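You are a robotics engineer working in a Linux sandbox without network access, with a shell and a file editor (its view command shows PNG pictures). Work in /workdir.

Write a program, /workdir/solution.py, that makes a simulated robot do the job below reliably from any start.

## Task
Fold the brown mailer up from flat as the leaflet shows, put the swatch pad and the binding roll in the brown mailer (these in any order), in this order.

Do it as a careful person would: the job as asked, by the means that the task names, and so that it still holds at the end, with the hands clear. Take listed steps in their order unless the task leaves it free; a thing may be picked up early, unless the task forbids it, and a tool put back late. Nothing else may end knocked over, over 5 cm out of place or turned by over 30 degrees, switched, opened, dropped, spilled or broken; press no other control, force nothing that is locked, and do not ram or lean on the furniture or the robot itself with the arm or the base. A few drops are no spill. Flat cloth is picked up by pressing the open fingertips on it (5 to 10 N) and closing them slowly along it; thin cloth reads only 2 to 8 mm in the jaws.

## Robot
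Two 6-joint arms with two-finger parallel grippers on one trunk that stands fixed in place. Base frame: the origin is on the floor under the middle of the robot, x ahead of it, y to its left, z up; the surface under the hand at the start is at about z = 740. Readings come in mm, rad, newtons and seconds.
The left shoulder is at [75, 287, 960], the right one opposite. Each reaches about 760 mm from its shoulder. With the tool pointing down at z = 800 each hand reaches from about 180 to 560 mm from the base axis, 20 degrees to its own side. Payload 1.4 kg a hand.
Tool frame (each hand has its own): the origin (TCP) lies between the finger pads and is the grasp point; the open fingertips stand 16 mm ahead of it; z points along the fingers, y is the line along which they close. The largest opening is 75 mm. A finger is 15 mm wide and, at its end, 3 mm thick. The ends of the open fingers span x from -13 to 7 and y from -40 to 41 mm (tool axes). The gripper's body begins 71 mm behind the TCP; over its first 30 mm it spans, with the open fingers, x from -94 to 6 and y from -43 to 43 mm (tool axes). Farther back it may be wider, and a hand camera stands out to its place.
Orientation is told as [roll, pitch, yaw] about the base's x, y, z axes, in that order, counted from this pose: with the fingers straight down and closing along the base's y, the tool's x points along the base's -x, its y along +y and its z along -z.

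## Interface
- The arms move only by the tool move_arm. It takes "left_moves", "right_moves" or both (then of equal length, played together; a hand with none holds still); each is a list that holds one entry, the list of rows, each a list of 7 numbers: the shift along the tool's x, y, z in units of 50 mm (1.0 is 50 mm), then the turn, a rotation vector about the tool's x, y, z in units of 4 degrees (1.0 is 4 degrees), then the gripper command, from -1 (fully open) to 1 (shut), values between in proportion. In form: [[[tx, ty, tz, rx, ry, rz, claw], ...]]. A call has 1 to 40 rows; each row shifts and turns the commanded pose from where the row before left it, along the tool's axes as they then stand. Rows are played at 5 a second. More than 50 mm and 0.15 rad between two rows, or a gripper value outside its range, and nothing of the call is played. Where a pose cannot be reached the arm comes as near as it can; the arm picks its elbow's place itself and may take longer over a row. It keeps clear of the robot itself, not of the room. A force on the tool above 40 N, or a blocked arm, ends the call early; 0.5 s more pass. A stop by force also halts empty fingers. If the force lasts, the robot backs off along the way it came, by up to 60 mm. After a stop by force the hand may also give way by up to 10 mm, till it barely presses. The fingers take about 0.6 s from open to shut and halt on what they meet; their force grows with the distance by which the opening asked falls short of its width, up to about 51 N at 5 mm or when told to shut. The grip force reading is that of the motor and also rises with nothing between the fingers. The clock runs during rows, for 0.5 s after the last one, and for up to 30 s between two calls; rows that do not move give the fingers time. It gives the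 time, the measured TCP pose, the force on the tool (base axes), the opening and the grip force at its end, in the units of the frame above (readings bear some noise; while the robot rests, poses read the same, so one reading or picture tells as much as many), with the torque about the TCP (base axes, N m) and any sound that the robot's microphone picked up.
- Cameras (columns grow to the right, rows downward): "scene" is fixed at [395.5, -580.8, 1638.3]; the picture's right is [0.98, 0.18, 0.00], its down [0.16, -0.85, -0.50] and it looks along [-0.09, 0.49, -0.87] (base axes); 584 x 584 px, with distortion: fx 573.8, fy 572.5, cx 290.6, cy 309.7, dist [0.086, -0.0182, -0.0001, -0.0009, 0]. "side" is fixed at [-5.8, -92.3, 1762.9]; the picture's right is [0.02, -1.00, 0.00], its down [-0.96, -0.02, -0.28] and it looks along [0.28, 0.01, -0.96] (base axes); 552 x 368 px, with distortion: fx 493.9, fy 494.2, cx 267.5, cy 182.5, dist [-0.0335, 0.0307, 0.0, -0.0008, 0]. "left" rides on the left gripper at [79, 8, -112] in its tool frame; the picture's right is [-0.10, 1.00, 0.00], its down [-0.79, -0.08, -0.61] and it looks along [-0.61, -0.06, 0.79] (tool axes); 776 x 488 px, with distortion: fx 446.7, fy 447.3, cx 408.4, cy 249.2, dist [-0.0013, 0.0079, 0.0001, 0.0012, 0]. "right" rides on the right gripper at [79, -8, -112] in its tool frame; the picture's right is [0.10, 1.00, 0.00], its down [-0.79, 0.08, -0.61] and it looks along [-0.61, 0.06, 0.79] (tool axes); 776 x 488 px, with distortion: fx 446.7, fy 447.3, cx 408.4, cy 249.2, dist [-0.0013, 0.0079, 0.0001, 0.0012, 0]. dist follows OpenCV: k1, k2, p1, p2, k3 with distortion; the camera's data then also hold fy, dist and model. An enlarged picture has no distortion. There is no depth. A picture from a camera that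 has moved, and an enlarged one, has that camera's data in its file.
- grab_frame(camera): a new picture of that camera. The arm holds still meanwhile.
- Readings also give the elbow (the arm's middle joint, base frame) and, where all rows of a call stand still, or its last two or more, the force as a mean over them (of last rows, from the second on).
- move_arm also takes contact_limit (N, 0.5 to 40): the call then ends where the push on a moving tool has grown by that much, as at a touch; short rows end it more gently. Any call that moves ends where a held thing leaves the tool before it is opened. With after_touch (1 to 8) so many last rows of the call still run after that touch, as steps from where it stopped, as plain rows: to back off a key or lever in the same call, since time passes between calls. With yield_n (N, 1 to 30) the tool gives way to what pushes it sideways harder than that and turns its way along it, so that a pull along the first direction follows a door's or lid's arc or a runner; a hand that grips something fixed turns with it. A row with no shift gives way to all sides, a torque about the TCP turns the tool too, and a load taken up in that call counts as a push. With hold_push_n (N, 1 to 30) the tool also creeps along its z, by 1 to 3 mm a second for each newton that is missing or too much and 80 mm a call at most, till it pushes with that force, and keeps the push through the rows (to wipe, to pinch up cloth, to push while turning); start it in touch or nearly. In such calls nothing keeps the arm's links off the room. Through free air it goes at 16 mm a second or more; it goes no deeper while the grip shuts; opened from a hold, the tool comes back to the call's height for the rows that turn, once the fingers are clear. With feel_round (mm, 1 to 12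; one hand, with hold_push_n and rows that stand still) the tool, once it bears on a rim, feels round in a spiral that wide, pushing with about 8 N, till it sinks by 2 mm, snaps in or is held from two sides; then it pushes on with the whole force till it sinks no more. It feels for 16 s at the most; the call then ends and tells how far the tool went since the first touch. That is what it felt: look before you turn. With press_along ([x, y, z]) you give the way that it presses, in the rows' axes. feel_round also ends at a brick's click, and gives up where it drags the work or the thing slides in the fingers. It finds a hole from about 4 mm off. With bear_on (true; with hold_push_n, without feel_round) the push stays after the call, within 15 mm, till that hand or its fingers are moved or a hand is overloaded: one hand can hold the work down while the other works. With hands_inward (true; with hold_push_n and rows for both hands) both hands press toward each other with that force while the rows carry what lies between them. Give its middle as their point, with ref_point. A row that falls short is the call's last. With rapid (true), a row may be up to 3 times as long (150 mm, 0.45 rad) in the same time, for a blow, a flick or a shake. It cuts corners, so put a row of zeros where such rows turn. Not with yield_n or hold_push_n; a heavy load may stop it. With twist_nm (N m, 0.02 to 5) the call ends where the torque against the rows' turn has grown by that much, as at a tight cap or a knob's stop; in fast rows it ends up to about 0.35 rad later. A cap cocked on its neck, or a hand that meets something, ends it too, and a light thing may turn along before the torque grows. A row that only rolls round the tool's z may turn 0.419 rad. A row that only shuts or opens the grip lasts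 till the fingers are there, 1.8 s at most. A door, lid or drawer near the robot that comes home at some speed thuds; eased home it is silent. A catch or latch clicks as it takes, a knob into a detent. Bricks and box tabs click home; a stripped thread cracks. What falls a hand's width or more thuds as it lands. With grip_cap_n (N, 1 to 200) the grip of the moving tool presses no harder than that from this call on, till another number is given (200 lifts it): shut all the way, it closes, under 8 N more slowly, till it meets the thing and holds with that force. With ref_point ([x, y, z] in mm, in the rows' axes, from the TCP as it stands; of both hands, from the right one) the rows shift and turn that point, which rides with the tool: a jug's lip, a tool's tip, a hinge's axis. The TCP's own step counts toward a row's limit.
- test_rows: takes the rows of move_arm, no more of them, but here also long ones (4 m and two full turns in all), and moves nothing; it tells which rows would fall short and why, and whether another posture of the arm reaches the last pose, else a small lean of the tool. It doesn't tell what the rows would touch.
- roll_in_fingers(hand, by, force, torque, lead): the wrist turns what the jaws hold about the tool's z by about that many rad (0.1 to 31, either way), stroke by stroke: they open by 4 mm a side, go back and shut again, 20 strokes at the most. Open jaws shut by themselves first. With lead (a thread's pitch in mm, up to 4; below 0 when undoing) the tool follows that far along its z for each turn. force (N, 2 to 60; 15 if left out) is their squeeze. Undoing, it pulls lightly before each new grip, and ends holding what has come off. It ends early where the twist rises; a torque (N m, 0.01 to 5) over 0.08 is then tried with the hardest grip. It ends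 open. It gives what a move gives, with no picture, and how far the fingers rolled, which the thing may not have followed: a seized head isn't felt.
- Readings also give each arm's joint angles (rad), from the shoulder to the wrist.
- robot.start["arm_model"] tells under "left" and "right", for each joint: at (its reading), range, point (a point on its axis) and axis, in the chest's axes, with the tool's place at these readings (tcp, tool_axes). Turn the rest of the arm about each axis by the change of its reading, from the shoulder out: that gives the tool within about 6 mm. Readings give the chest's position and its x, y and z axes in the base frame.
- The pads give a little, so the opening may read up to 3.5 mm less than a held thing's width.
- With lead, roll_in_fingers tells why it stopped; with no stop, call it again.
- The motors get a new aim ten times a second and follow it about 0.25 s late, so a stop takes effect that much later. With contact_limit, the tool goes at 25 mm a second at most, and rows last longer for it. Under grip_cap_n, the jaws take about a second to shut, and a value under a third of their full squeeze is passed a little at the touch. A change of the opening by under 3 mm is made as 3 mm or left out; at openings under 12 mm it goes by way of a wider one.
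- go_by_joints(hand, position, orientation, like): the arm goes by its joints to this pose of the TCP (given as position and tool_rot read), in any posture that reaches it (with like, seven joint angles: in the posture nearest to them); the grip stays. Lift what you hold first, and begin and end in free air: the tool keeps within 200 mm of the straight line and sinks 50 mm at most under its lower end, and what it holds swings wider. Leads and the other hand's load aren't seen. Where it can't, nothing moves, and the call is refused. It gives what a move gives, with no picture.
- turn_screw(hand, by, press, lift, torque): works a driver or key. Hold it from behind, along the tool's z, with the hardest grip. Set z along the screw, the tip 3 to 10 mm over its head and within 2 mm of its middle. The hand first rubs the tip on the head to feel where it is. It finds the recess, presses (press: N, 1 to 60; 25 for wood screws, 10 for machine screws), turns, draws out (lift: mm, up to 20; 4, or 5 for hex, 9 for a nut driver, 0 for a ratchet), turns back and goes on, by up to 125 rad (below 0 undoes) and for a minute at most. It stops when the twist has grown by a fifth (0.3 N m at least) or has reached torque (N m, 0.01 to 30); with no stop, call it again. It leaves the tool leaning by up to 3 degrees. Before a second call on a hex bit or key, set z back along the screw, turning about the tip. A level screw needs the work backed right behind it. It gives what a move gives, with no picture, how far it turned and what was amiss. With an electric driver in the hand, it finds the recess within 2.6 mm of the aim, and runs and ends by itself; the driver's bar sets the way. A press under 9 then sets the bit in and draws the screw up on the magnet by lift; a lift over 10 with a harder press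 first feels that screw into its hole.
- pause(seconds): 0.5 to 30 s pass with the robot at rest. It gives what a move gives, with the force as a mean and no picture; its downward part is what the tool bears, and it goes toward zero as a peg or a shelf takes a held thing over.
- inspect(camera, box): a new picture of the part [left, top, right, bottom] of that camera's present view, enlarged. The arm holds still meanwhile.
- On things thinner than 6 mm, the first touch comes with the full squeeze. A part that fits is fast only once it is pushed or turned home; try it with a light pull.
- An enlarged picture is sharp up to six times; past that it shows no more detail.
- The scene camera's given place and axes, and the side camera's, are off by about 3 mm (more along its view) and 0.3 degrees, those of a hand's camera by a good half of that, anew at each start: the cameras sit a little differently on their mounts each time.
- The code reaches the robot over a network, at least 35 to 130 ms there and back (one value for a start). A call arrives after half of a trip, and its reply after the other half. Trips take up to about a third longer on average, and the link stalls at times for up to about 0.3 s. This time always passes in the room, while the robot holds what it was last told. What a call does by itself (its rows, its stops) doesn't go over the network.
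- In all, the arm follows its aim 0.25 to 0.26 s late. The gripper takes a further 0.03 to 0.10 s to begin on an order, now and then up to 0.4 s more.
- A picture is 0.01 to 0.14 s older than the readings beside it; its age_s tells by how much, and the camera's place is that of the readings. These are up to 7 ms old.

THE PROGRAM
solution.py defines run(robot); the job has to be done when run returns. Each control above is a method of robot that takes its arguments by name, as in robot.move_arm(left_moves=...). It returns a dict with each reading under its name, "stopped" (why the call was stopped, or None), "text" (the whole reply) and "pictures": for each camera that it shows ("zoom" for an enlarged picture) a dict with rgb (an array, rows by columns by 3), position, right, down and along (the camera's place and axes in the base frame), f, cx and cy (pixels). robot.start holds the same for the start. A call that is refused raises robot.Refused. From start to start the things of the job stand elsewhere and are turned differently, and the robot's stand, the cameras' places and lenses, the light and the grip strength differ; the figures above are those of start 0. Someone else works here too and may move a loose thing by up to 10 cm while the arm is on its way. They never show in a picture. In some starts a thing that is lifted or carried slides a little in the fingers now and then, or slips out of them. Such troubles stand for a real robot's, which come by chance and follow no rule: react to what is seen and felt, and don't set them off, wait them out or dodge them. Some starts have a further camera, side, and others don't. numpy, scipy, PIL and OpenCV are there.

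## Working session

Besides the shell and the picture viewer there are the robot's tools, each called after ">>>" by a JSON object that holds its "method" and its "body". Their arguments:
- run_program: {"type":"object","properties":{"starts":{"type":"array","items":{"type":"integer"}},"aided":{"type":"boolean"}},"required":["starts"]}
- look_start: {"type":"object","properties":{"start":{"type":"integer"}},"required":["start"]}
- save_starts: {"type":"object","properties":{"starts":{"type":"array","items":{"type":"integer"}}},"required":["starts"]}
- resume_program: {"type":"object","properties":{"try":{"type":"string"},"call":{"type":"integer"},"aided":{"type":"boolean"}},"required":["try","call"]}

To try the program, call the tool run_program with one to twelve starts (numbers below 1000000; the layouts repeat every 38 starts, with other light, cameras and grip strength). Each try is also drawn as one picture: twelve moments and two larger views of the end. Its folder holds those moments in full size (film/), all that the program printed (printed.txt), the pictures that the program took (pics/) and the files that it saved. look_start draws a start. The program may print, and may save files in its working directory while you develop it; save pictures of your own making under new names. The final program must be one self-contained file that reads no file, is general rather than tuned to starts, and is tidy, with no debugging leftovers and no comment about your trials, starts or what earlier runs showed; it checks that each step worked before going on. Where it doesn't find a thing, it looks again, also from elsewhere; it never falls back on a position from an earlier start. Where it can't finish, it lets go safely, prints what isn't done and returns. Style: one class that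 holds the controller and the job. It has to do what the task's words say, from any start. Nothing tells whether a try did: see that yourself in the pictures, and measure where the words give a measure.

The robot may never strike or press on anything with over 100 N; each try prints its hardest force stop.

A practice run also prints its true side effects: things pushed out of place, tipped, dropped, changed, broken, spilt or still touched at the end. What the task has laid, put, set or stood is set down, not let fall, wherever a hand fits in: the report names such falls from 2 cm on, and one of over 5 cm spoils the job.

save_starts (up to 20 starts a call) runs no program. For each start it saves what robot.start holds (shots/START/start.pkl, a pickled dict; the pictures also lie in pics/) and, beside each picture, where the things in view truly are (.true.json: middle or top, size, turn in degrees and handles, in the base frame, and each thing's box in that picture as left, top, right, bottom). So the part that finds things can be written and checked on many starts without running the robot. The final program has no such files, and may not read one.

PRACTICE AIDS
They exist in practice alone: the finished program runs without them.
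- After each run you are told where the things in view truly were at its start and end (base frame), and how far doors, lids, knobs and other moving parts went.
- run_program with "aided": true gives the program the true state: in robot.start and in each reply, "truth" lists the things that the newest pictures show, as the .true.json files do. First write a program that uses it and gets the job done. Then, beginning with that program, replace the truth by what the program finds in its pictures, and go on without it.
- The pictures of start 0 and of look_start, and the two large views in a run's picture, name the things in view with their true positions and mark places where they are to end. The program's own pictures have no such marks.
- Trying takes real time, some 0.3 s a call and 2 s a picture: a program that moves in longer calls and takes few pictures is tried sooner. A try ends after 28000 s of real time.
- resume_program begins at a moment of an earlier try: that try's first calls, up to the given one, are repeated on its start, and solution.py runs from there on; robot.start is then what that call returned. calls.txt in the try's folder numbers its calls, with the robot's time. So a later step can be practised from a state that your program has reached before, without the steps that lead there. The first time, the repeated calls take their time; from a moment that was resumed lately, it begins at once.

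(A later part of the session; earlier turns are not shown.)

>>> {"method": "run_program", "body": {"starts": [3,22,5,4], "aided": true}}

```text
start 3: the program ran to its end; ended at 248 s after 124 calls; force stops 1, the hardest at 51 N; side effects: mailer is still touched; order tape is still touched; picture: runs/088_start3/film.png
truly, at the start (base frame, mm): brown mailer middle [420.0, 154.0, 741.0], turned -78.0 degrees; swatch pad middle [478.0, -136.0, 752.0], turned 47.0 degrees; brown mailer inside top [423.0, 155.0, 743.0], turned -78.0 degrees; binding roll middle [319.0, -153.0, 756.0], turned -172.0 degrees; brown mailer front wall middle [329.0, 134.0, 741.0], turned to 0.0 degrees (shut 90.0, open 0.0); brown mailer left front ear middle [303.0, 260.0, 741.0], turned to -0.0 degrees (shut 90.0, open 0.0); brown mailer left outer wall middle [392.0, 283.0, 741.0], turned to 0.0 degrees (shut 90.0, open 0.0); brown mailer left wall top middle [385.0, 315.0, 741.0], turned to 0.0 degrees (shut 90.0, open 0.0); brown mailer left inner wall middle [378.0, 346.0, 741.0], turned to 0.0 degrees (shut 90.0, open 0.0); brown mailer back wall middle [511.0, 174.0, 741.0], turned to -0.0 degrees (shut 90.0, open 0.0); brown mailer left back ear middle [482.0, 299.0, 741.0], turned to 0.0 degrees (shut 90.0, open 0.0); brown mailer right front ear middle [357.0, 9.0, 741.0], turned to -0.0 degrees (shut 90.0, open 0.0); tray middle [439.0, -335.0, 767.0], turned -90.0 degrees; brown mailer right outer wall middle [447.0, 24.0, 741.0], turned to 0.0 degrees (shut 90.0, open 0.0); brown mailer right wall top middle [454.0, -7.0, 741.0], turned to 0.0 degrees (shut 90.0, open 0.0); brown mailer right back ear middle [536.0, 48.0, 741.0], turned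 to 0.0 degrees (shut 90.0, open 0.0)
truly, at the end (base frame, mm): brown mailer middle [422.0, 153.0, 741.0], turned -76.0 degrees; swatch pad middle [478.0, -136.0, 752.0], turned 47.0 degrees; brown mailer inside top [426.0, 154.0, 743.0], turned -76.0 degrees; binding roll middle [317.0, -153.0, 756.0], turned -172.0 degrees; brown mailer right front ear middle [364.0, 6.0, 745.0], turned to -0.0 degrees (shut 90.0, open 0.0); brown mailer back wall middle [488.0, 169.0, 770.0], turned to 81.9 degrees (shut 90.0, open 0.0); brown mailer left outer wall middle [391.0, 282.0, 742.0], turned to 0.5 degrees (shut 90.0, open 0.0); brown mailer front wall middle [332.0, 131.0, 745.0], turned to 7.0 degrees (shut 90.0, open 0.0); brown mailer right wall top middle [461.0, -7.0, 742.0], turned to -0.0 degrees (shut 90.0, open 0.0); brown mailer left back ear middle [472.0, 293.0, 767.0], turned to -29.1 degrees (shut 90.0, open 0.0); brown mailer right outer wall middle [454.0, 24.0, 742.0], turned to 0.0 degrees (shut 90.0, open 0.0); brown mailer right inner wall middle [469.0, -38.0, 742.0], turned to -0.0 degrees (shut 90.0, open 0.0); brown mailer lid middle [501.0, 172.0, 861.0], turned to 0.2 degrees (shut 90.0, open 0.0); brown mailer left wall top middle [383.0, 313.0, 742.0], turned to -0.0 degrees (shut 90.0, open 0.0); brown mailer left front ear middle [303.0, 256.0, 745.0], turned to 0.3 degrees (shut 90.0, open 0.0); brown mailer right back ear middle [485.0, 64.0, 773.0], turned to 88.0 degrees (shut 90.0, open 0.0)
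truly, parts that move: brown mailer front wall turns from 90 (shut) to 0 (open) degrees: 0 at the start, 0 to 19.5 on the way, 7 at the end; brown mailer left front ear turns from 90 (shut) to 0 (open) degrees: -0 at the start, -0 to 0.4 on the way, 0.3 at the end; brown mailer left outer wall turns from 90 (shut) to 0 (open) degrees: 0 at the start, 0 to 0.8 on the way, 0.5 at the end; brown mailer left wall top turns from 90 (shut) to 0 (open) degrees: 0 at the start, 0 to 0 on the way, -0 at the end; brown mailer left inner wall turns from 90 (shut) to 0 (open) degrees: 0 at the start, 0 to 0 on the way, -0 at the end; brown mailer back wall turns from 90 (shut) to 0 (open) degrees: -0 at the start, -0 to 153.2 on the way, 81.9 at the end; brown mailer left back ear turns from 90 (shut) to 0 (open) degrees: 0 at the start, -53.5 to 8.2 on the way, -29.1 at the end; brown mailer right front ear turns from 90 (shut) to 0 (open) degrees: -0 at the start, -0 to -0 on the way, -0 at the end

start 22: the program ran to its end; ended at 417 s after 208 calls; force stops 0; side effects: mailer is still touched; mailer left side is still touched; mailer left inner is still touched; picture: runs/088_start22/film.png
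truly, at the start (base frame, mm): brown mailer middle [412.0, 184.0, 741.0], turned -84.0 degrees; swatch pad middle [564.0, -143.0, 752.0], turned 28.0 degrees; brown mailer inside top [416.0, 185.0, 743.0], turned -84.0 degrees; binding roll middle [433.0, -139.0, 756.0], turned -16.0 degrees; brown mailer left inner wall middle [390.0, 380.0, 741.0], turned to 0.0 degrees (shut 90.0, open 0.0); brown mailer left front ear middle [307.0, 302.0, 741.0], turned to -0.0 degrees (shut 90.0, open 0.0); brown mailer left wall top middle [394.0, 348.0, 741.0], turned to 0.0 degrees (shut 90.0, open 0.0); brown mailer left outer wall middle [397.0, 316.0, 741.0], turned to 0.0 degrees (shut 90.0, open 0.0); tray middle [489.0, -335.0, 767.0], turned -90.0 degrees; brown mailer left back ear middle [489.0, 322.0, 741.0], turned to 0.0 degrees (shut 90.0, open 0.0); cloth middle [480.0, -679.0, 741.0], its own corners [[345.0, -492.0, 741.0], [346.0, -852.0, 742.0], [606.0, -861.0, 741.0], [605.0, -501.0, 741.0]], 100% lying open; brown mailer front wall middle [320.0, 174.0, 741.0], turned to 0.0 degrees (shut 90.0, open 0.0); green tag middle [655.0, -520.0, 780.0], turned -90.0 degrees; brown mailer left lid wing middle [585.0, 318.0, 741.0], turned to 0.0 degrees (shut 90.0, open 0.0)
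truly, at the end (base frame, mm): brown mailer middle [421.0, 182.0, 742.0], turned -83.0 degrees; swatch pad middle [564.0, -143.0, 752.0], turned 28.0 degrees; brown mailer inside top [425.0, 183.0, 743.0], turned -83.0 degrees; binding roll middle [433.0, -139.0, 756.0], turned -16.0 degrees; brown mailer left inner wall middle [410.0, 269.0, 778.0], turned to 108.9 degrees (shut 90.0, open 0.0); brown mailer left front ear middle [369.0, 277.0, 774.0], turned to 89.4 degrees (shut 90.0, open 0.0); brown mailer left outer wall middle [409.0, 285.0, 771.0], turned to 89.2 degrees (shut 90.0, open 0.0); brown mailer left wall top middle [409.0, 283.0, 802.0], turned to 47.1 degrees (shut 90.0, open 0.0); brown mailer right back ear middle [471.0, 86.0, 772.0], turned to 85.9 degrees (shut 90.0, open 0.0); brown mailer right front ear middle [392.0, 79.0, 774.0], turned to 90.4 degrees (shut 90.0, open 0.0); brown mailer back wall middle [487.0, 190.0, 771.0], turned to 83.8 degrees (shut 90.0, open 0.0); brown mailer front wall middle [352.0, 175.0, 770.0], turned to 80.4 degrees (shut 90.0, open 0.0); brown mailer right outer wall middle [436.0, 51.0, 742.0], turned to 0.0 degrees (shut 90.0, open 0.0); brown mailer left back ear middle [499.0, 306.0, 767.0], turned to -60.7 degrees (shut 90.0, open 0.0); brown mailer right wall top middle [440.0, 19.0, 742.0], turned to -0.0 degrees (shut 90.0, open 0.0); brown mailer left lid wing middle [494.0, 305.0, 861.0], turned to 5.4 degrees (shut 90.0, open 0.0)
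truly, parts that move: brown mailer left inner wall turns from 90 (shut) to 0 (open) degrees: 0 at the start, 0 to 108.9 on the way, 108.9 at the end; brown mailer left front ear turns from 90 (shut) to 0 (open) degrees: -0 at the start, -11.4 to 154.8 on the way, 89.4 at the end; brown mailer left wall top turns from 90 (shut) to 0 (open) degrees: 0 at the start, 0 to 65 on the way, 47.1 at the end; brown mailer left outer wall turns from 90 (shut) to 0 (open) degrees: 0 at the start, 0 to 92.4 on the way, 89.2 at the end; brown mailer left back ear turns from 90 (shut) to 0 (open) degrees: 0 at the start, -78.9 to 7.3 on the way, -60.7 at the end; brown mailer front wall turns from 90 (shut) to 0 (open) degrees: 0 at the start, 0 to 140.2 on the way, 80.4 at the end; brown mailer left lid wing turns from 90 (shut) to 0 (open) degrees: 0 at the start, 0 to 8.3 on the way, 5.4 at the end; brown mailer right front ear turns from 90 (shut) to 0 (open) degrees: -0 at the start, -11.4 to 151.7 on the way, 90.4 at the end

start 5: the program ran to its end; ended at 541 s after 280 calls; force stops 0; side effects: mailer is still touched; picture: runs/088_start5/film.png
truly, at the start (base frame, mm): brown mailer middle [385.0, 141.0, 741.0], turned -86.0 degrees; swatch pad middle [573.0, -130.0, 752.0], turned -44.0 degrees; brown mailer inside top [389.0, 141.0, 743.0], turned -86.0 degrees; binding roll middle [434.0, -136.0, 756.0], turned 24.0 degrees; brown mailer front wall middle [292.0, 134.0, 741.0], turned to 0.0 degrees (shut 90.0, open 0.0); brown mailer right front ear middle [303.0, 6.0, 741.0], turned to -0.0 degrees (shut 90.0, open 0.0); brown mailer right outer wall middle [395.0, 9.0, 741.0], turned to 0.0 degrees (shut 90.0, open 0.0); brown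 mailer left front ear middle [283.0, 262.0, 741.0], turned to -0.0 degrees (shut 90.0, open 0.0); brown mailer left outer wall middle [374.0, 273.0, 741.0], turned to 0.0 degrees (shut 90.0, open 0.0); brown mailer right wall top middle [397.0, -23.0, 741.0], turned to 0.0 degrees (shut 90.0, open 0.0); brown mailer back wall middle [477.0, 148.0, 741.0], turned to -0.0 degrees (shut 90.0, open 0.0); brown mailer left wall top middle [372.0, 305.0, 741.0], turned to 0.0 degrees (shut 90.0, open 0.0); brown mailer right inner wall middle [400.0, -55.0, 741.0], turned to 0.0 degrees (shut 90.0, open 0.0); brown mailer right back ear middle [486.0, 20.0, 741.0], turned to 0.0 degrees (shut 90.0, open 0.0); brown mailer left back ear middle [466.0, 276.0, 741.0], turned to 0.0 degrees (shut 90.0, open 0.0); brown mailer left inner wall middle [369.0, 337.0, 741.0], turned to 0.0 degrees (shut 90.0, open 0.0)
truly, at the end (base frame, mm): brown mailer middle [393.0, 141.0, 741.0], turned -83.0 degrees; swatch pad middle [573.0, -130.0, 752.0], turned -44.0 degrees; brown mailer inside top [397.0, 142.0, 743.0], turned -83.0 degrees; binding roll middle [438.0, -145.0, 756.0], turned 20.0 degrees; brown mailer right front ear middle [367.0, 37.0, 772.0], turned to 89.7 degrees (shut 90.0, open 0.0); brown mailer right outer wall middle [409.0, 10.0, 742.0], turned to 0.0 degrees (shut 90.0, open 0.0); brown mailer right back ear middle [443.0, 47.0, 771.0], turned to 90.0 degrees (shut 90.0, open 0.0); brown mailer back wall middle [459.0, 149.0, 771.0], turned to 85.3 degrees (shut 90.0, open 0.0); brown mailer right wall top middle [413.0, -22.0, 742.0], turned to -0.1 degrees (shut 90.0, open 0.0); brown mailer front wall middle [327.0, 133.0, 770.0], turned to 84.7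 degrees (shut 90.0, open 0.0); brown mailer left back ear middle [419.0, 244.0, 771.0], turned to 91.9 degrees (shut 90.0, open 0.0); brown mailer left front ear middle [344.0, 235.0, 772.0], turned to 91.7 degrees (shut 90.0, open 0.0); brown mailer left outer wall middle [378.0, 265.0, 761.0], turned to 42.2 degrees (shut 90.0, open 0.0); brown mailer left inner wall middle [379.0, 263.0, 801.0], turned to 70.0 degrees (shut 90.0, open 0.0); brown mailer right inner wall middle [417.0, -54.0, 742.0], turned to 0.0 degrees (shut 90.0, open 0.0); brown mailer left wall top middle [376.0, 287.0, 784.0], turned to 38.2 degrees (shut 90.0, open 0.0)
truly, parts that move: brown mailer front wall turns from 90 (shut) to 0 (open) degrees: 0 at the start, 0 to 146.6 on the way, 84.7 at the end; brown mailer right front ear turns from 90 (shut) to 0 (open) degrees: -0 at the start, -27.9 to 150.8 on the way, 89.7 at the end; brown mailer right outer wall turns from 90 (shut) to 0 (open) degrees: 0 at the start, 0 to 4.2 on the way, 0 at the end; brown mailer left front ear turns from 90 (shut) to 0 (open) degrees: -0 at the start, -27.9 to 153.6 on the way, 91.7 at the end; brown mailer left outer wall turns from 90 (shut) to 0 (open) degrees: 0 at the start, 0 to 92.3 on the way, 42.2 at the end; brown mailer right wall top turns from 90 (shut) to 0 (open) degrees: 0 at the start, -0.1 to 14.8 on the way, -0.1 at the end; brown mailer back wall turns from 90 (shut) to 0 (open) degrees: -0 at the start, -0 to 152.4 on the way, 85.3 at the end; brown mailer left wall top turns from 90 (shut) to 0 (open) degrees: 0 at the start, 0 to 72.8 on the way, 38.2 at the end

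start 4: the program ran to its end; ended at 431 s after 209 calls; force stops 0; side effects: mailer is still touched; mailer left side is still touched; mailer left inner is still touched; picture: runs/088_start4/film.png
truly, at the start (base frame, mm): brown mailer middle [436.0, 159.0, 741.0], turned -85.0 degrees; swatch pad middle [369.0, -126.0, 752.0], turned 169.0 degrees; brown mailer inside top [440.0, 160.0, 743.0], turned -85.0 degrees; binding roll middle [261.0, -79.0, 756.0], turned 38.0 degrees; tray middle [389.0, -335.0, 767.0], turned -90.0 degrees; brown mailer left inner wall middle [418.0, 355.0, 741.0], turned to 0.0 degrees (shut 90.0, open 0.0); brown mailer left front ear middle [333.0, 278.0, 741.0], turned to -0.0 degrees (shut 90.0, open 0.0); green tag middle [555.0, -520.0, 780.0], turned -90.0 degrees; brown mailer left wall top middle [421.0, 323.0, 741.0], turned to 0.0 degrees (shut 90.0, open 0.0); cloth middle [380.0, -679.0, 741.0], its own corners [[245.0, -492.0, 741.0], [246.0, -852.0, 742.0], [506.0, -861.0, 741.0], [505.0, -501.0, 741.0]], 100% lying open; brown mailer left outer wall middle [424.0, 291.0, 741.0], turned to 0.0 degrees (shut 90.0, open 0.0); red tag middle [615.0, -520.0, 780.0], turned -90.0 degrees; brown mailer left back ear middle [515.0, 296.0, 741.0], turned to 0.0 degrees (shut 90.0, open 0.0); brown mailer front wall middle [344.0, 150.0, 741.0], turned to 0.0 degrees (shut 90.0, open 0.0)
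truly, at the end (base frame, mm): brown mailer middle [437.0, 162.0, 742.0], turned -81.0 degrees; swatch pad middle [369.0, -126.0, 752.0], turned 169.0 degrees; brown mailer inside top [441.0, 163.0, 743.0], turned -81.0 degrees; binding roll middle [261.0, -79.0, 756.0], turned 38.0 degrees; brown mailer left inner wall middle [423.0, 250.0, 777.0], turned to 108.8 degrees (shut 90.0, open 0.0); brown mailer left front ear middle [382.0, 255.0, 773.0], turned to 89.4 degrees (shut 90.0, open 0.0); brown mailer left outer wall middle [421.0, 265.0, 771.0], turned to 89.3 degrees (shut 90.0, open 0.0); brown mailer left wall top middle [422.0, 262.0, 802.0], turned to 51.8 degrees (shut 90.0, open 0.0); brown mailer left back ear middle [457.0, 267.0, 770.0], turned to 89.5 degrees (shut 90.0, open 0.0); brown mailer right back ear middle [488.0, 68.0, 770.0], turned to 87.9 degrees (shut 90.0, open 0.0); brown mailer right front ear middle [413.0, 58.0, 773.0], turned to 90.2 degrees (shut 90.0, open 0.0); brown mailer back wall middle [501.0, 172.0, 771.0], turned to 88.5 degrees (shut 90.0, open 0.0); brown mailer front wall middle [370.0, 152.0, 770.0], turned to 81.3 degrees (shut 90.0, open 0.0); brown mailer right outer wall middle [457.0, 31.0, 742.0], turned to 0.1 degrees (shut 90.0, open 0.0); brown mailer right wall top middle [462.0, -1.0, 742.0], turned to -0.1 degrees (shut 90.0, open 0.0); brown mailer left lid wing middle [496.0, 286.0, 863.0], turned to 1.1 degrees (shut 90.0, open 0.0)
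truly, parts that move: brown mailer left inner wall turns from 90 (shut) to 0 (open) degrees: 0 at the start, 0 to 108.8 on the way, 108.8 at the end; brown mailer left front ear turns from 90 (shut) to 0 (open) degrees: -0 at the start, -22.8 to 159.3 on the way, 89.4 at the end; brown mailer left wall top turns from 90 (shut) to 0 (open) degrees: 0 at the start, 0 to 65.8 on the way, 51.8 at the end; brown mailer left outer wall turns from 90 (shut) to 0 (open) degrees: 0 at the start, 0 to 90.5 on the way, 89.3 at the end; brown mailer left back ear turns from 90 (shut) to 0 (open) degrees: 0 at the start, -74 to 148.6 on the way, 89.5 at the end; brown mailer front wall turns from 90 (shut) to 0 (open) degrees: 0 at the start, 0 to 144.4 on the way, 81.3 at the end; brown mailer right inner wall turns from 90 (shut) to 0 (open) degrees: 0 at the start, 0 to 0 on the way, -0 at the end; brown mailer right front ear turns from 90 (shut) to 0 (open) degrees: -0 at the start, -22.8 to 151.1 on the way, 90.2 at the end
```

```bash
cd /workdir; sed -n '/stage 3/,$p' runs/088_start3/notes.txt | cut -c1-150
```

```text
== stage 3 at 112.8
[124] sweep: l(30,62,43) e(-8,2,6) F(-2,2,6) g0/0 back=137 Lbe=-4 Rbe=-4  
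[125] over136 r54 f6 short-1.1: l(27,62,42) e(-2,2,0) F(4,0,6) g0/0 back=141 Lbe=-12 Rbe=-12  
[126] over142 r54 f5 short1.5: l(25,61,39) e(1,1,1) F(3,1,9) g0/0 back=144 Lbe=-19 Rbe=-19  
[127] over146 r54 f7 short3.1: l(23,62,38) e(1,2,3) F(2,1,12) g0/0 back=146 Lbe=-25 Rbe=-25 lid=-2  
[129] over149 r54 f10 short2.5: l(21,62,34) e(1,2,2) F(5,2,14) g0/0 back=149 Lbe=-36 Rbe=-36 lid=-8  
[130] over149 r54 f13 short0.3: l(20,62,32) e(0,2,0) F(8,0,13) g0/0 back=152 Lbe=-49 Rbe=-49 lid=-13  
[131] over149 r54 f14 short0.1: l(20,62,32) e(0,2,0) F(7,2,13) g0/0 Lbe=-51 Rbe=-51  
[147] held: l(19,62,32) e(0,2,0) F(5,1,12) g0/0 Lbe=-54 Rbe=-54  
[156] look29: l(1,209,150) e(1,-1,0) F(3,2,1) g0/0 back=92 Lbe=-29 Rbe=-29 lid=0  
[158] unhold: r(-57,66,90) e(0,-1,0) F(0,-1,-2) g0/41   
== stage 4 at 158.5
[163] look30: l(-14,50,91) e(0,0,1) F(-1,0,1) g50/0   
[166] hold: l(19,38,8) e(0,0,0) F(0,0,25) g50/0 back=89 M[ 1.7 -0.2 -0.1] 
[166] look31: r(-134,110,111) e(1,0,1) F(2,-1,0) g0/41  M[ 1.7 -0.2 -0.1] 
[168] behind: r(-132,67,6) e(0,0,1) F(0,0,1) g0/41   
[173] under: r(-122,66,5) e(-7,-1,0) F(-7,2,1) g0/40   
[174] leg [-106.   67.   21.] [4. 0. 4.]: r(-93,62,31) e(13,-5,10) F(0,-1,0) g0/41 front=7  
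[176] leg [-86.  67.  40.] [ 4. -0. -1.]: r(-72,65,48) e(13,-2,8) F(-1,0,0) g0/41   
[178] leg [-69.  67.  45.] [ 2. -0. -3.]: r(-65,69,46) e(4,2,0) F(-3,0,0) g0/41   
[179] leg [-54.  67.  45.] [ 1. -1. -5.]: r(-56,70,41) e(-2,3,-3) F(1,0,0) g0/41   
[180] leg [-40.  67.  38.] [-0. -1. -5.]: r(-47,71,32) e(-8,4,-7) F(-3,1,0) g0/41   
[182] over136 r36 f6 short-5.6: r(-26,68,38) e(16,1,8) F(0,-1,2) g0/40   
[184] over142 r54 f2 short-0.1: r(-31,70,33) e(-6,3,-5) F(0,0,0) g0/40   
[185] over146 r47 f2 short-0.9: r(-30,70,29) e(-2,3,-3) F(-2,1,1) g0/41   
[186] over149 r45 f2 short-0.4: r(-28,68,28) e(0,1,0) F(0,0,0) g0/40   
[187] over149 r46 f2 short-0.6: r(-27,69,28) e(0,2,-1) F(1,0,0) g0/40   
[188] over149 r46 f2 short-0.6: r(-27,69,28) e(0,2,-1) F(0,0,1) g0/41   
[204] held: r(-28,69,28) e(-1,2,-2) F(0,0,1) g0/41   
[207] look32: r(-94,89,100) e(1,-1,0) F(2,-2,-1) g0/41   
== stage 5 at 206.9
[213] look33: r(57,169,136) e(-1,-1,0) F(2,0,0) g0/41   
[216] behind: r(107,128,43) e(-1,0,1) F(-3,0,2) g0/41   
[218] leg [ 87. 145.  39.] [-3.  1. -0.]: r(84,143,40) e(-3,-2,1) F(-2,0,2) g0/40 Rbe=-4  
[219] leg [ 65. 148.  35.] [-2. -1. -1.]: r(60,146,33) e(-5,-2,-1) F(4,0,-1) g0/41 Rbe=21  
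[221] leg [ 42. 140.  29.] [-1. -1. -1.]: r(42,139,30) e(-1,-1,1) F(3,0,-2) g0/40 Rbe=41  
[222] leg [ 30. 127.  25.] [ 0. -2. -1.]: r(31,126,25) e(1,-1,0) F(0,0,0) g0/41 Rbe=61  
[222] leg [ 23. 111.  24.] [ 1. -1.  0.]: r(26,109,26) e(3,-1,2) F(1,0,-2) g0/41 Rbe=84  
[224] leg [23. 93. 24.] [1. 0. 1.]: r(27,94,27) e(4,2,3) F(2,1,-3) g0/41 back=88 Rbe=104  
[224] leg [30. 76. 24.] [2. 0. 0.]: r(35,78,27) e(4,2,4) F(-3,2,1) g0/41 back=84 Rbe=128  
[226] leg [38. 68. 24.] [ 2. -0. -0.]: r(41,70,27) e(3,2,3) F(-2,1,2) g0/41 back=82 Rbe=140  
[226] leg [42. 65. 24.] [ 2. -1. -1.]: r(44,66,25) e(2,1,2) F(-2,2,2) g0/40 Rbe=147  
[227] leg [43. 64. 24.] [ 2. -1. -1.]: r(44,65,24) e(1,1,0) F(-1,1,1) g0/41   
[240] held: r(44,65,24) e(1,1,0) F(-1,1,1) g0/41   
[244] look34: r(-15,165,103) e(2,0,1) F(2,-1,-3) g0/41 Rbe=88  
EXC Trouble a move ended early (stopped in row 15 (right hand): the force on the tool passed its limit at 51 N (the readings are from after the stop);
[248] end: l(30,35,16) e(12,-5,8) F(0,0,5) g50/0  M[ 2.3 -0.3  0.2] 
[248] end: r(-92,149,35) e(0,0,0) F(-2,-2,8) g0/41  M[ 2.3 -0.3  0.2] 
```

```bash
cd /workdir && for s in 3 22; do echo "--- $s"; sed -n '/stage 1 /,/stage 2 /p' runs/088_start$s/notes.txt | cut -c1-110; done; for s in 5 4; do grep -A8 'stage 4' runs/088_start$s/notes.txt | cut -c1-110 | tail -4;  grep -B1 -A1 'held' runs/088_start$s/notes.txt | head -7| cut -c1-110; done
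```

```text
--- 3
== stage 1 at 27.5
[53] look22: l(-91,66,84) e(0,1,0) F(1,-1,0) g75/0   
[56] down -2: l(-87,70,5) e(2,5,1) F(0,-1,27) g75/0   
[57] shut: l(-83,70,5) e(3,5,1) F(0,0,26) g67/15   
[58] roll6: l(-84,68,10) e(1,3,1) F(-3,-1,29) g67/16 front=10  
[60] roll15: l(-85,67,15) e(0,2,2) F(-4,-2,29) g66/14 front=20  
[62] roll24: l(-79,65,18) e(4,0,0) F(-1,-2,25) g50/0 front=5  
[62] held: l(-79,65,18) e(4,0,0) F(-1,-2,25) g50/0   
[64] look23: l(-68,65,91) e(-1,0,0) F(1,-1,-1) g75/0   
[66] look24: l(90,112,85) e(1,-1,1) F(-2,2,1) g75/0   
[68] down -2: l(88,118,7) e(2,5,3) F(-3,1,30) g75/0   
[69] shut: l(86,118,7) e(3,5,3) F(2,-1,29) g71/15   
[71] roll7: l(87,118,12) e(4,5,2) F(5,1,30) g71/16 back=12  
[73] roll16: l(85,119,17) e(3,6,2) F(7,1,27) g69/15 back=24 Lbe=7  
[74] roll26: l(82,120,23) e(3,7,3) F(7,1,28) g68/7 back=35  
[76] roll35: l(79,119,28) e(3,6,4) F(5,2,30) g64/9 back=46  
[80] held: l(79,119,28) e(3,6,4) F(5,1,32) g64/8   
[83] look25: l(64,114,90) e(0,1,-2) F(1,0,-2) g75/0 back=15 Lbe=-0  
== stage 2 at 85.2
--- 22
== stage 1 at 28.5
[53] look22: l(-92,67,83) e(-1,2,0) F(1,-1,0) g75/0   
[56] down -2: l(-86,74,7) e(3,9,4) F(0,-1,29) g75/0   
[56] shut: l(-83,74,7) e(3,9,4) F(0,-2,32) g69/15   
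[58] roll6: l(-84,71,11) e(1,6,2) F(-4,-2,32) g69/17 front=10  
[60] roll15: l(-85,69,17) e(-1,4,3) F(-5,-2,32) g68/16 front=21  
[61] roll24: l(-84,67,24) e(-2,2,5) F(-4,-3,32) g67/9 front=31  
[63] roll32: l(-83,65,29) e(-4,0,6) F(-3,-3,32) g65/7 front=41  
[67] held: l(-83,65,29) e(-4,0,6) F(-4,-3,32) g65/8   
[70] look23: l(-67,66,90) e(0,1,-2) F(0,-1,-2) g75/0 front=19  
[71] look24: l(90,113,84) e(1,0,1) F(-3,2,0) g75/0   
[74] down -2: l(87,121,9) e(1,8,5) F(-3,0,30) g75/0   
[76] shut: l(86,121,9) e(3,8,6) F(4,-1,31) g71/16   
[78] roll7: l(86,121,14) e(3,8,5) F(7,2,29) g71/16 Lbe=4 back=12  
[79] roll16: l(84,123,21) e(3,10,7) F(5,1,33) g70/16 Lbe=7 back=24  
[81] roll26: l(83,123,28) e(4,10,8) F(2,0,35) g66/11 back=35  
[83] roll35: l(79,121,30) e(3,8,6) F(6,2,28) g48/0 Lbe=0 back=10 lid=-2 M[-1.6 -0.5 -0.3] 
[83] held: l(79,121,30) e(3,8,6) F(6,2,28) g48/0  M[-1.6 -0.5 -0.3] 
[85] look25: l(62,112,92) e(-2,-1,0) F(3,0,-2) g75/0  M[-1.8 -0.9 -0.2] 
== stage 2 at 88.0
[184] under: r(-119,67,5) e(-4,0,0) F(-8,2,3) g0/38 front=19  
[185] leg [-106.   67.   21.] [4. 0. 4.]: r(-112,68,20) e(-6,1,-1) F(-8,3,0) g0/39 front=34  
[187] leg [-86.  67.  40.] [ 6. -1.  0.]: r(-86,69,41) e(0,2,0) F(-6,2,0) g0/39 front=66 M[ 1.9 -0.3  0.7] 
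[188] leg [-69.  67.  45.] [ 7. -1. -3.]: r(-67,69,46) e(2,2,0) F(-7,2,2) g0/39 front=86 M[ 2.  -0.3  0.7] 
[65] roll32: l(-85,65,29) e(-6,0,7) F(-5,-2,31) g66/10 front=42  
[70] held: l(-85,65,29) e(-5,0,7) F(-4,-2,31) g66/10   
[72] look23: l(-68,64,90) e(-1,-1,-1) F(-1,0,-1) g75/0 front=20  
--
[84] roll35: l(78,121,30) e(3,8,6) F(5,1,30) g62/8 back=45  
[89] held: l(78,121,29) e(3,8,6) F(1,3,32) g62/8   
[91] look25: l(64,113,92) e(0,0,0) F(1,0,-2) g75/0 back=14 Lbe=0  
[187] under: r(-118,66,7) e(-3,-1,2) F(-4,1,-1) g0/39   
[188] leg [-106.   67.   21.] [4. 0. 4.]: r(-113,67,19) e(-6,0,-2) F(-7,1,0) g0/39 front=32  
[190] leg [-86.  67.  40.] [ 6. -0.  1.]: r(-91,69,38) e(-5,2,-2) F(-8,2,4) g0/39 front=58 M[1.7 0.1 0.8] 
[191] leg [-69.  67.  45.] [ 8. -1. -2.]: r(-65,69,47) e(4,2,2) F(-7,2,-2) g0/39 front=88 M[1.9 0.1 0.8] 
[67] roll32: l(-85,68,29) e(-5,3,6) F(-4,-2,28) g63/10 front=40  
[72] held: l(-85,67,29) e(-5,2,6) F(-4,-2,30) g63/9   
[74] look23: l(-70,65,92) e(-3,0,0) F(1,-1,-1) g75/0 front=18  
--
[87] roll35: l(85,121,38) e(9,8,14) F(1,-2,37) g65/8 back=49  
[92] held: l(85,121,38) e(9,8,14) F(1,0,37) g65/8   
[94] look25: l(64,111,92) e(0,-2,0) F(1,-1,-1) g75/0 Lbe=0 back=16  
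```

```bash
cd /workdir && echo 22; sed -n '/stage 6 /,/look3[89]/p' runs/088_start22/notes.txt | cut -c1-120 | head -22;  for s in 22 5 4; do echo "--- $s"; sed -n '/stage 7 /,$p' runs/088_start$s/notes.txt | cut -c1-130 | head -48; done
```

```text
22
== stage 6 at 285.2
[290] unhold: l(-15,50,97) e(-1,0,0) F(0,-1,-2) g50/0   
[294] look37: r(-15,49,91) e(0,-1,1) F(-2,2,0) g50/0   
[297] hold: r(13,42,1) e(-1,1,-3) F(-3,3,22) g50/0   
[301] look38: l(52,172,141) e(-1,0,1) F(-3,-1,0) g0/20   
--- 22
== stage 7 at 366.6
[369] look42: l(-15,188,100) e(0,0,1) F(2,1,0) g75/0   
[373] rim 3.7: l(-16,194,13) e(-1,5,0) F(-1,9,7) g75/0   
[375] lift: l(-17,178,52) e(-2,5,0) F(-1,10,4) g75/0 Li=25 Lt=17  
[380] look43: l(-15,211,55) e(0,0,1) F(-3,-2,0) g75/0 Li=10 Lt=5  
[382] under: l(-17,184,34) e(-2,-3,2) F(-2,0,0) g75/0   
[383] 210,16: l(-16,181,40) e(-1,1,0) F(1,2,-1) g75/0 Lt=6 Lo=3  
[385] 190,42: l(-14,163,64) e(1,3,-2) F(1,1,0) g75/0 Li=20 Lt=13 Lo=11  
[386] 166,62: l(-14,145,82) e(1,8,-4) F(2,4,0) g75/0 Li=23 Lt=16 Lo=24  
[388] 133,79: l(-14,109,101) e(1,5,-2) F(1,2,1) g75/0 Li=15 Lt=11 Lo=59  
[390] 102,88: l(-14,76,112) e(1,3,-1) F(0,2,0) g75/0 Lo=84  
[398] look44: l(-14,207,119) e(1,1,0) F(-1,0,-1) g75/0 Li=11 Lt=6 Lo=46  
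== stage 8 at 398.3
[400] behind: l(-14,212,54) e(1,2,2) F(-1,1,1) g13/0   
[402] 160,64: l(-16,162,63) e(-1,-3,2) F(-1,0,1) g13/0 Lo=47  
[404] 128,82: l(-16,131,82) e(-1,-3,3) F(1,1,-1) g13/0 Lo=74  
[406] 101,89: l(-15,105,90) e(0,-1,3) F(1,2,-1) g12/0 Li=17 Lt=12 Lo=87 Lbe=-52  
[407] 86,85: l(-15,93,85) e(0,1,1) F(1,3,1) g12/0 Li=25 Lt=28  
[408] 76,77: l(-15,85,78) e(0,3,1) F(-1,3,3) g12/0 Lt=48  
[409] 76,77: l(-15,98,75) e(0,-3,1) F(-1,-1,3) g52/0 Lt=55 Lo=85  
[411] 72,71: l(-16,94,63) e(-1,-1,1) F(3,0,3) g52/1 Lt=65 Lo=83 Lbe=-47  
[412] 68,59: l(-16,86,57) e(-1,-3,5) F(0,2,8) g46/2 Li=44 Lfe=99 Lt=55 Lo=87 Lbe=-54  
[413] 69,43: l(-17,85,48) e(-2,-3,8) F(-2,6,24) g39/4 Li=93 Lt=23 Lo=92 Lbe=-70 front=78  
[415] 73,30: l(-17,91,35) e(-2,1,4) F(-1,2,6) g33/3 Li=100 Lfe=89 Lt=44 Lo=89 Lbe=-59  
EXC Trouble a move ended early (stopped in row 3 (left hand): the held thing left the tool; the commanded pose is now the measured
[417] end: l(-17,95,31) e(0,0,0) F(-1,0,2) g25/7 Li=109 Lt=47 Lbe=-61 front=80  
[417] end: r(18,37,8) e(5,-4,4) F(1,0,1) g50/0   
--- 5
== stage 7 at 376.4
[379] look42: l(-16,186,99) e(-1,-2,-1) F(3,1,-1) g75/0   
[383] rim 3.0: l(-16,192,12) e(-1,4,0) F(-1,11,4) g75/0   
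[385] lift: l(-16,178,50) e(-1,5,-1) F(0,7,1) g75/0 Lt=17 Li=24  
[390] look43: l(-16,210,55) e(-1,-1,0) F(-2,-1,1) g75/0 Lt=5 Li=9  
[392] under: l(-17,184,32) e(-2,-3,1) F(0,2,-1) g75/0   
[394] 210,16: l(-17,179,40) e(-2,-1,0) F(1,2,-2) g75/0 Lo=4 Lt=7 Li=12  
[395] 190,42: l(-15,161,64) e(0,0,-2) F(2,2,-1) g75/0 Lo=13 Lt=14 Li=19  
[397] 166,62: l(-14,141,82) e(1,4,-4) F(3,3,-1) g75/0 Lo=29  
[398] 133,79: l(-14,105,101) e(1,2,-2) F(1,3,1) g75/0 Lo=61 Lt=11 Li=15  
[400] 102,88: l(-16,73,111) e(-1,0,-2) F(0,2,-2) g75/0 Lo=86 Lt=10 Li=14  
[409] look44: l(-17,204,118) e(-2,-2,-1) F(0,0,-1) g75/0 Lo=47 Lt=6 Li=11  
== stage 8 at 408.6
[411] behind: l(-16,209,51) e(-1,-1,0) F(0,0,0) g13/0   
[413] 160,64: l(-17,161,62) e(-2,-4,1) F(0,1,0) g13/0 Lo=49  
[415] 128,82: l(-17,129,81) e(-2,-5,1) F(1,2,0) g13/0 Lo=76  
[416] 101,89: l(-17,102,89) e(-2,-4,2) F(2,2,0) g13/0 Lo=91 Lt=10 Li=14  
[418] 86,85: l(-17,89,84) e(-2,-3,0) F(-2,3,2) g13/0 front=80 Lfe=103 Lo=92 Lt=23 Lbe=108 Li=23  
[419] 76,77: l(-17,82,77) e(-2,0,0) F(-2,3,2) g13/0 Lt=43  
[420] 76,77: l(-16,95,74) e(-1,-6,0) F(1,-2,1) g52/0 Lfe=92 Lo=90 Lt=50 Lbe=92  
[421] 72,71: l(-16,92,64) e(-1,-4,2) F(0,-1,3) g52/1 Lt=58  
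[422] 68,59: l(-17,86,53) e(-2,-3,1) F(0,0,4) g45/1 Lfe=97 Lt=73 Lbe=94 Li=26  
[424] 69,43: l(-16,86,41) e(-1,-1,0) F(-3,1,5) g38/1 Lfe=95 Lt=70 Lbe=96 Li=57  
[425] 73,30: l(-16,89,32) e(-1,-1,1) F(-1,1,3) g33/1 front=82 Lfe=93 Lbe=93 Li=76  
[426] 85,23: l(-15,95,25) e(0,-2,1) F(1,0,2) g23/2 Li=92  
== stage 9 at 426.2
[429] pinch: l(-16,100,24) e(-1,4,-1) F(2,5,3) g9/53 Lfe=90 Lt=68 Lbe=90 Li=112  
[432] slack: l(-16,97,24) e(-1,-3,0) F(1,-1,-1) g20/0 Lt=64 Li=102  
[435] pinch8: l(-16,100,22) e(-1,0,1) F(3,2,0) g9/32 Lt=66 Li=114  
[437] slide: l(-17,101,21) e(-1,1,-1) F(0,2,27) g9/33   
[439] slide: l(-18,103,21) e(0,1,0) F(-1,0,28) g9/32   
[442] slack: l(-16,100,21) e(2,-2,0) F(0,-1,0) g20/1 Lt=63 Li=107  
[446] pinch12: l(-16,101,22) e(-1,1,1) F(-2,1,2) g9/9 Li=116  
[447] slide: l(-15,101,19) e(1,0,-4) F(0,1,12) g9/10   
[449] slide: l(-15,100,15) e(0,0,-4) F(-1,0,11) g9/10 Lt=65  
[452] slack: l(-16,98,15) e(0,-3,0) F(-1,0,0) g20/0 Lt=60 Li=108  
[456] pinch16: l(-16,100,21) e(-1,0,0) F(3,0,-3) g9/33 Lt=62 Li=118  
[457] slide: l(-16,102,20) e(0,1,-1) F(-3,2,26) g9/32   
[459] slide: l(-18,102,20) e(-1,0,0) F(-1,1,27) g9/32   
[462] slack: l(-16,99,20) e(1,-3,1) F(-1,-1,1) g21/0 Lt=60 Li=110  
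[465] let go: l(-16,97,20) e(0,-2,0) F(0,-2,0) g26/0 Lt=58 Li=105  
[471] on: l(-16,97,66) e(-1,-2,3) F(0,-1,9) g0/10 Lo=50 Lt=41 Li=78  
[472] press14: l(-15,93,66) e(1,-5,0) F(0,-1,14) g0/9 front=84 Lfe=98 Lo=54 Lbe=98  
[474] press22: l(-15,88,65) e(0,-5,-1) F(0,0,21) g0/10 Lfe=105 Lo=59 back=85 Lbe=105  
[476] look45: l(-16,129,131) e(-1,-1,-1) F(0,0,-1) g0/10 Lfe=92 Lo=52 Lt=38 Li=70  
== stage 10 at 475.5
[480] unhold: r(-14,49,91) e(0,-1,-1) F(2,-2,-1) g50/0 Lbe=92  
[483] look46: l(-23,44,91) e(-1,-2,1) F(1,-1,1) g50/0   
--- 4
== stage 7 at 380.3
[383] look42: l(-15,186,101) e(0,-2,1) F(3,0,-1) g75/0   
[387] rim 2.8: l(-16,196,11) e(-1,8,-1) F(-2,12,5) g75/0   
[389] lift: l(-18,181,51) e(-3,8,0) F(-1,8,2) g75/1 Li=27 Lt=15  
[394] look43: l(-16,209,57) e(-1,-2,2) F(-2,-1,2) g75/0 Li=11 Lt=2  
[396] under: l(-16,186,32) e(-1,-2,1) F(-1,3,0) g75/0 Li=14 Lt=5  
[398] 210,16: l(-14,180,41) e(1,0,0) F(1,1,-1) g75/0 Lo=5  
[399] 190,42: l(-14,162,65) e(1,1,-1) F(2,2,-1) g75/0 Li=22 Lt=12 Lo=13  
[401] 166,62: l(-13,141,83) e(2,5,-4) F(1,3,0) g75/0 Lo=30  
[402] 133,79: l(-14,106,102) e(1,3,-1) F(-2,2,1) g75/0 Li=18 Lt=9 Lo=62  
[404] 102,88: l(-14,73,111) e(1,0,-1) F(1,2,0) g75/0 Lo=86  
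[413] look44: l(-15,204,120) e(0,-2,1) F(0,0,-2) g75/0 Li=12 Lt=4 Lo=47  
== stage 8 at 412.6
[415] behind: l(-13,208,54) e(2,-1,2) F(1,0,0) g13/0   
[417] 160,64: l(-15,161,64) e(0,-3,3) F(3,2,-2) g13/0 Lo=50  
[419] 128,82: l(-15,129,81) e(0,-4,2) F(1,1,-2) g13/0 Lo=76  
[420] 101,89: l(-15,102,89) e(0,-5,2) F(1,2,0) g13/0 Li=17 Lt=9 Lo=90  
[422] 86,85: l(-15,91,85) e(0,-2,1) F(1,3,2) g13/0 Li=27 Lt=22  
[423] 76,77: l(-14,83,77) e(1,0,0) F(-2,4,3) g13/0 Lt=43  
[424] 76,77: l(-13,96,75) e(2,-6,2) F(2,-1,2) g52/1 Lt=47  
[425] 72,71: l(-14,92,65) e(1,-3,3) F(1,0,4) g52/1 Lt=54 Lo=88  
[426] 68,59: l(-15,85,55) e(0,-4,3) F(-1,-1,4) g45/2 Li=29 Lfe=102 Lt=66 Lo=90  
[428] 69,43: l(-14,87,41) e(1,0,1) F(2,1,3) g38/1 Li=72 Lfe=94 Lt=57 Lbe=91  
[429] 73,30: l(-14,90,34) e(1,0,2) F(-2,2,3) g32/2 Li=92 Lfe=92 Lt=54 Lbe=90  
EXC Trouble a move ended early (stopped in row 3 (left hand): the held thing left the tool; the commanded pose is now the measured
[431] end: l(-14,96,28) e(0,0,0) F(0,0,0) g22/3 Li=109 Lfe=89 Lt=52 front=81  
[431] end: r(20,33,14) e(8,-6,7) F(0,0,3) g50/0   
```

```bash
cd /workdir && sed -n '/stage 6 /,/stage 7 /p' runs/088_start22/notes.txt | cut -c1-120 | sed -n '6,18p'; grep -A7 sweep runs/088_start22/notes.txt | cut -c1-120;  grep -A7 sweep runs/088_start4/notes.txt | cut -c1-120; grep -h 'look29' runs/088_start*/notes.txt; grep survey runs/088*/notes.txt; grep -h EXC runs/088_start4/notes.txt; tail -3 runs/088_start4/calls.txt | cut -c1-300
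```

```text
[304] behind: l(103,130,50) e(0,0,5) F(-5,4,6) g0/20 Lbe=-49 back=83  
[306] leg [ 83. 145.  41.] [-3.  1. -0.]: l(76,144,39) e(-7,-2,-1) F(-1,0,1) g0/20   
[307] leg [ 61. 148.  35.] [-1. -1. -1.]: l(58,146,34) e(-4,-2,0) F(3,1,-1) g0/20   
[308] leg [ 40. 140.  27.] [ 0. -2. -1.]: l(39,138,27) e(-1,-2,0) F(0,-1,-1) g0/20   
[310] leg [ 28. 127.  22.] [ 1. -2. -0.]: l(28,126,25) e(0,-1,3) F(2,1,-1) g0/20   
[310] leg [ 21. 111.  21.] [ 3. -2. -1.]: l(23,110,24) e(1,-1,3) F(1,0,-2) g0/20   
[312] leg [22. 93. 20.] [ 4. -3. -2.]: l(25,94,23) e(4,1,3) F(0,1,2) g0/20 Lbe=-46  
[312] leg [29. 76. 21.] [ 5. -2. -3.]: l(32,77,24) e(4,1,3) F(-1,1,0) g0/21   
[314] leg [36. 68. 21.] [ 5. -2. -3.]: l(38,70,24) e(2,2,2) F(0,0,1) g0/21   
[314] leg [40. 65. 22.] [ 6. -3. -5.]: l(40,66,22) e(0,1,0) F(0,1,-3) g0/20   
[315] leg [41. 64. 22.] [ 6. -3. -5.]: l(41,65,22) e(0,0,0) F(-2,1,-1) g0/20   
[328] held: l(41,65,22) e(0,0,0) F(0,1,0) g0/20   
[333] look39: l(-20,164,99) e(-1,-1,1) F(2,1,0) g0/21   
[127] sweep: l(33,62,44) e(-5,2,7) F(1,2,9) g0/0 Lbe=-16 Rbe=-16 back=143 lid=2 M[ 7.3 -4.  -5. ] 
[128] over136 r54 f6 short3.7: l(32,62,44) e(4,2,2) F(4,1,10) g0/0 Lbe=-23 Rbe=-23 back=145 lid=-1 M[ 7.4 -3.9 -4.9] 
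[129] over142 r54 f10 short5.6: l(30,62,40) e(6,2,2) F(7,1,14) g0/0 Lbe=-34 Rbe=-34 back=149 lid=-7 M[ 7.3 -3.9 -4.9] 
[130] over146 r53 f15 short3.6: l(27,62,35) e(5,2,1) F(7,1,16) g0/0 Lbe=-59 Rbe=-59 back=155 lid=-17 M[ 7.3 -3.9 -4.9] 
[132] over149 r51 f20 short2.1: l(26,62,31) e(4,2,0) F(10,0,19) g0/0 Lbe=-76 Rbe=-76 back=160 lid=-25 M[ 7.2 -3.9 -4.9] 
[133] over149 r49 f22 short1.7: l(27,62,30) e(2,2,1) F(12,0,22) g0/0 Lbe=-78 Rbe=-78 M[ 7.2 -4.  -4.9] 
[134] over149 r48 f24 short1.4: l(27,62,30) e(2,2,0) F(14,0,25) g0/0 lid=-26 M[ 7.  -3.9 -4.9] 
[150] held: l(26,62,30) e(1,2,0) F(11,0,24) g0/0  M[ 6.5 -4.  -4.6] 
[136] sweep: l(32,62,43) e(-6,2,6) F(-2,0,5) g0/0 Lbe=-2 Rbe=-2 back=136  
[137] over136 r54 f6 short1.5: l(30,61,42) e(2,1,0) F(4,0,6) g0/0 Lbe=-10 Rbe=-10 back=140  
[138] over142 r54 f8 short2.8: l(27,61,39) e(3,1,1) F(1,1,9) g0/0 Lbe=-20 Rbe=-20 back=144  
[140] over146 r54 f11 short4.2: l(26,61,37) e(4,1,2) F(6,-1,14) g0/0 Lbe=-29 Rbe=-29 back=148 lid=-5  
[141] over149 r53 f16 short2.6: l(24,61,33) e(3,1,1) F(6,-1,17) g0/0 Lbe=-51 Rbe=-51 back=153 lid=-14  
[142] over149 r52 f19 short0.0: l(24,60,30) e(2,0,-1) F(6,-1,16) g0/0 Lbe=-70 Rbe=-70 back=158 lid=-22  
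[144] over149 r50 f19 short-0.1: l(24,60,29) e(1,0,-1) F(6,0,16) g0/0 Lbe=-71 Rbe=-71  
[159] held: l(24,60,29) e(1,0,-1) F(6,0,16) g0/0 Lbe=-74 Rbe=-74 lid=-23  
[160] look29: l(1,209,151) e(1,-1,1) F(2,1,0) g0/0 Lbe=-45 Rbe=-45 back=97 lid=-11 M[ 6.5 -3.8 -4.5] 
[156] look29: l(1,209,150) e(1,-1,0) F(3,2,1) g0/0 back=92 Lbe=-29 Rbe=-29 lid=0  
[169] look29: l(0,209,151) e(0,-1,1) F(3,1,1) g0/0 Lbe=-42 Rbe=-42 back=96 lid=-9 M[-1.8  0.3  0.9] 
[166] look29: l(0,209,151) e(0,-1,1) F(-2,0,0) g0/40 back=92 Rbe=-27 Lbe=-27 lid=0  
runs/088_start22/notes.txt:survey [400.2 203.8   9.4] gauge [-12.2  19.4   3. ] cpu 25
runs/088_start3/notes.txt:survey [408.5 163.5  14.5] gauge [-11.1   9.6   2.4] cpu 26
runs/088_start4/notes.txt:survey [438.6 165.2   6.5] gauge [2.3 6.1 1.1] cpu 29
runs/088_start5/notes.txt:survey [387.8 137.3   3.8] gauge [ 3.3 -3.6 -0.6] cpu 26
EXC Trouble a move ended early (stopped in row 3 (left hand): the held thing left the tool; the commanded pose is now the measured one) ['<lambda>:1002', 'roll_side:925', 'move:536', 'play:1077', 'play:533']
207 427.7 s move_arm
208 429.1 s move_arm
209 431.2 s move_arm
```

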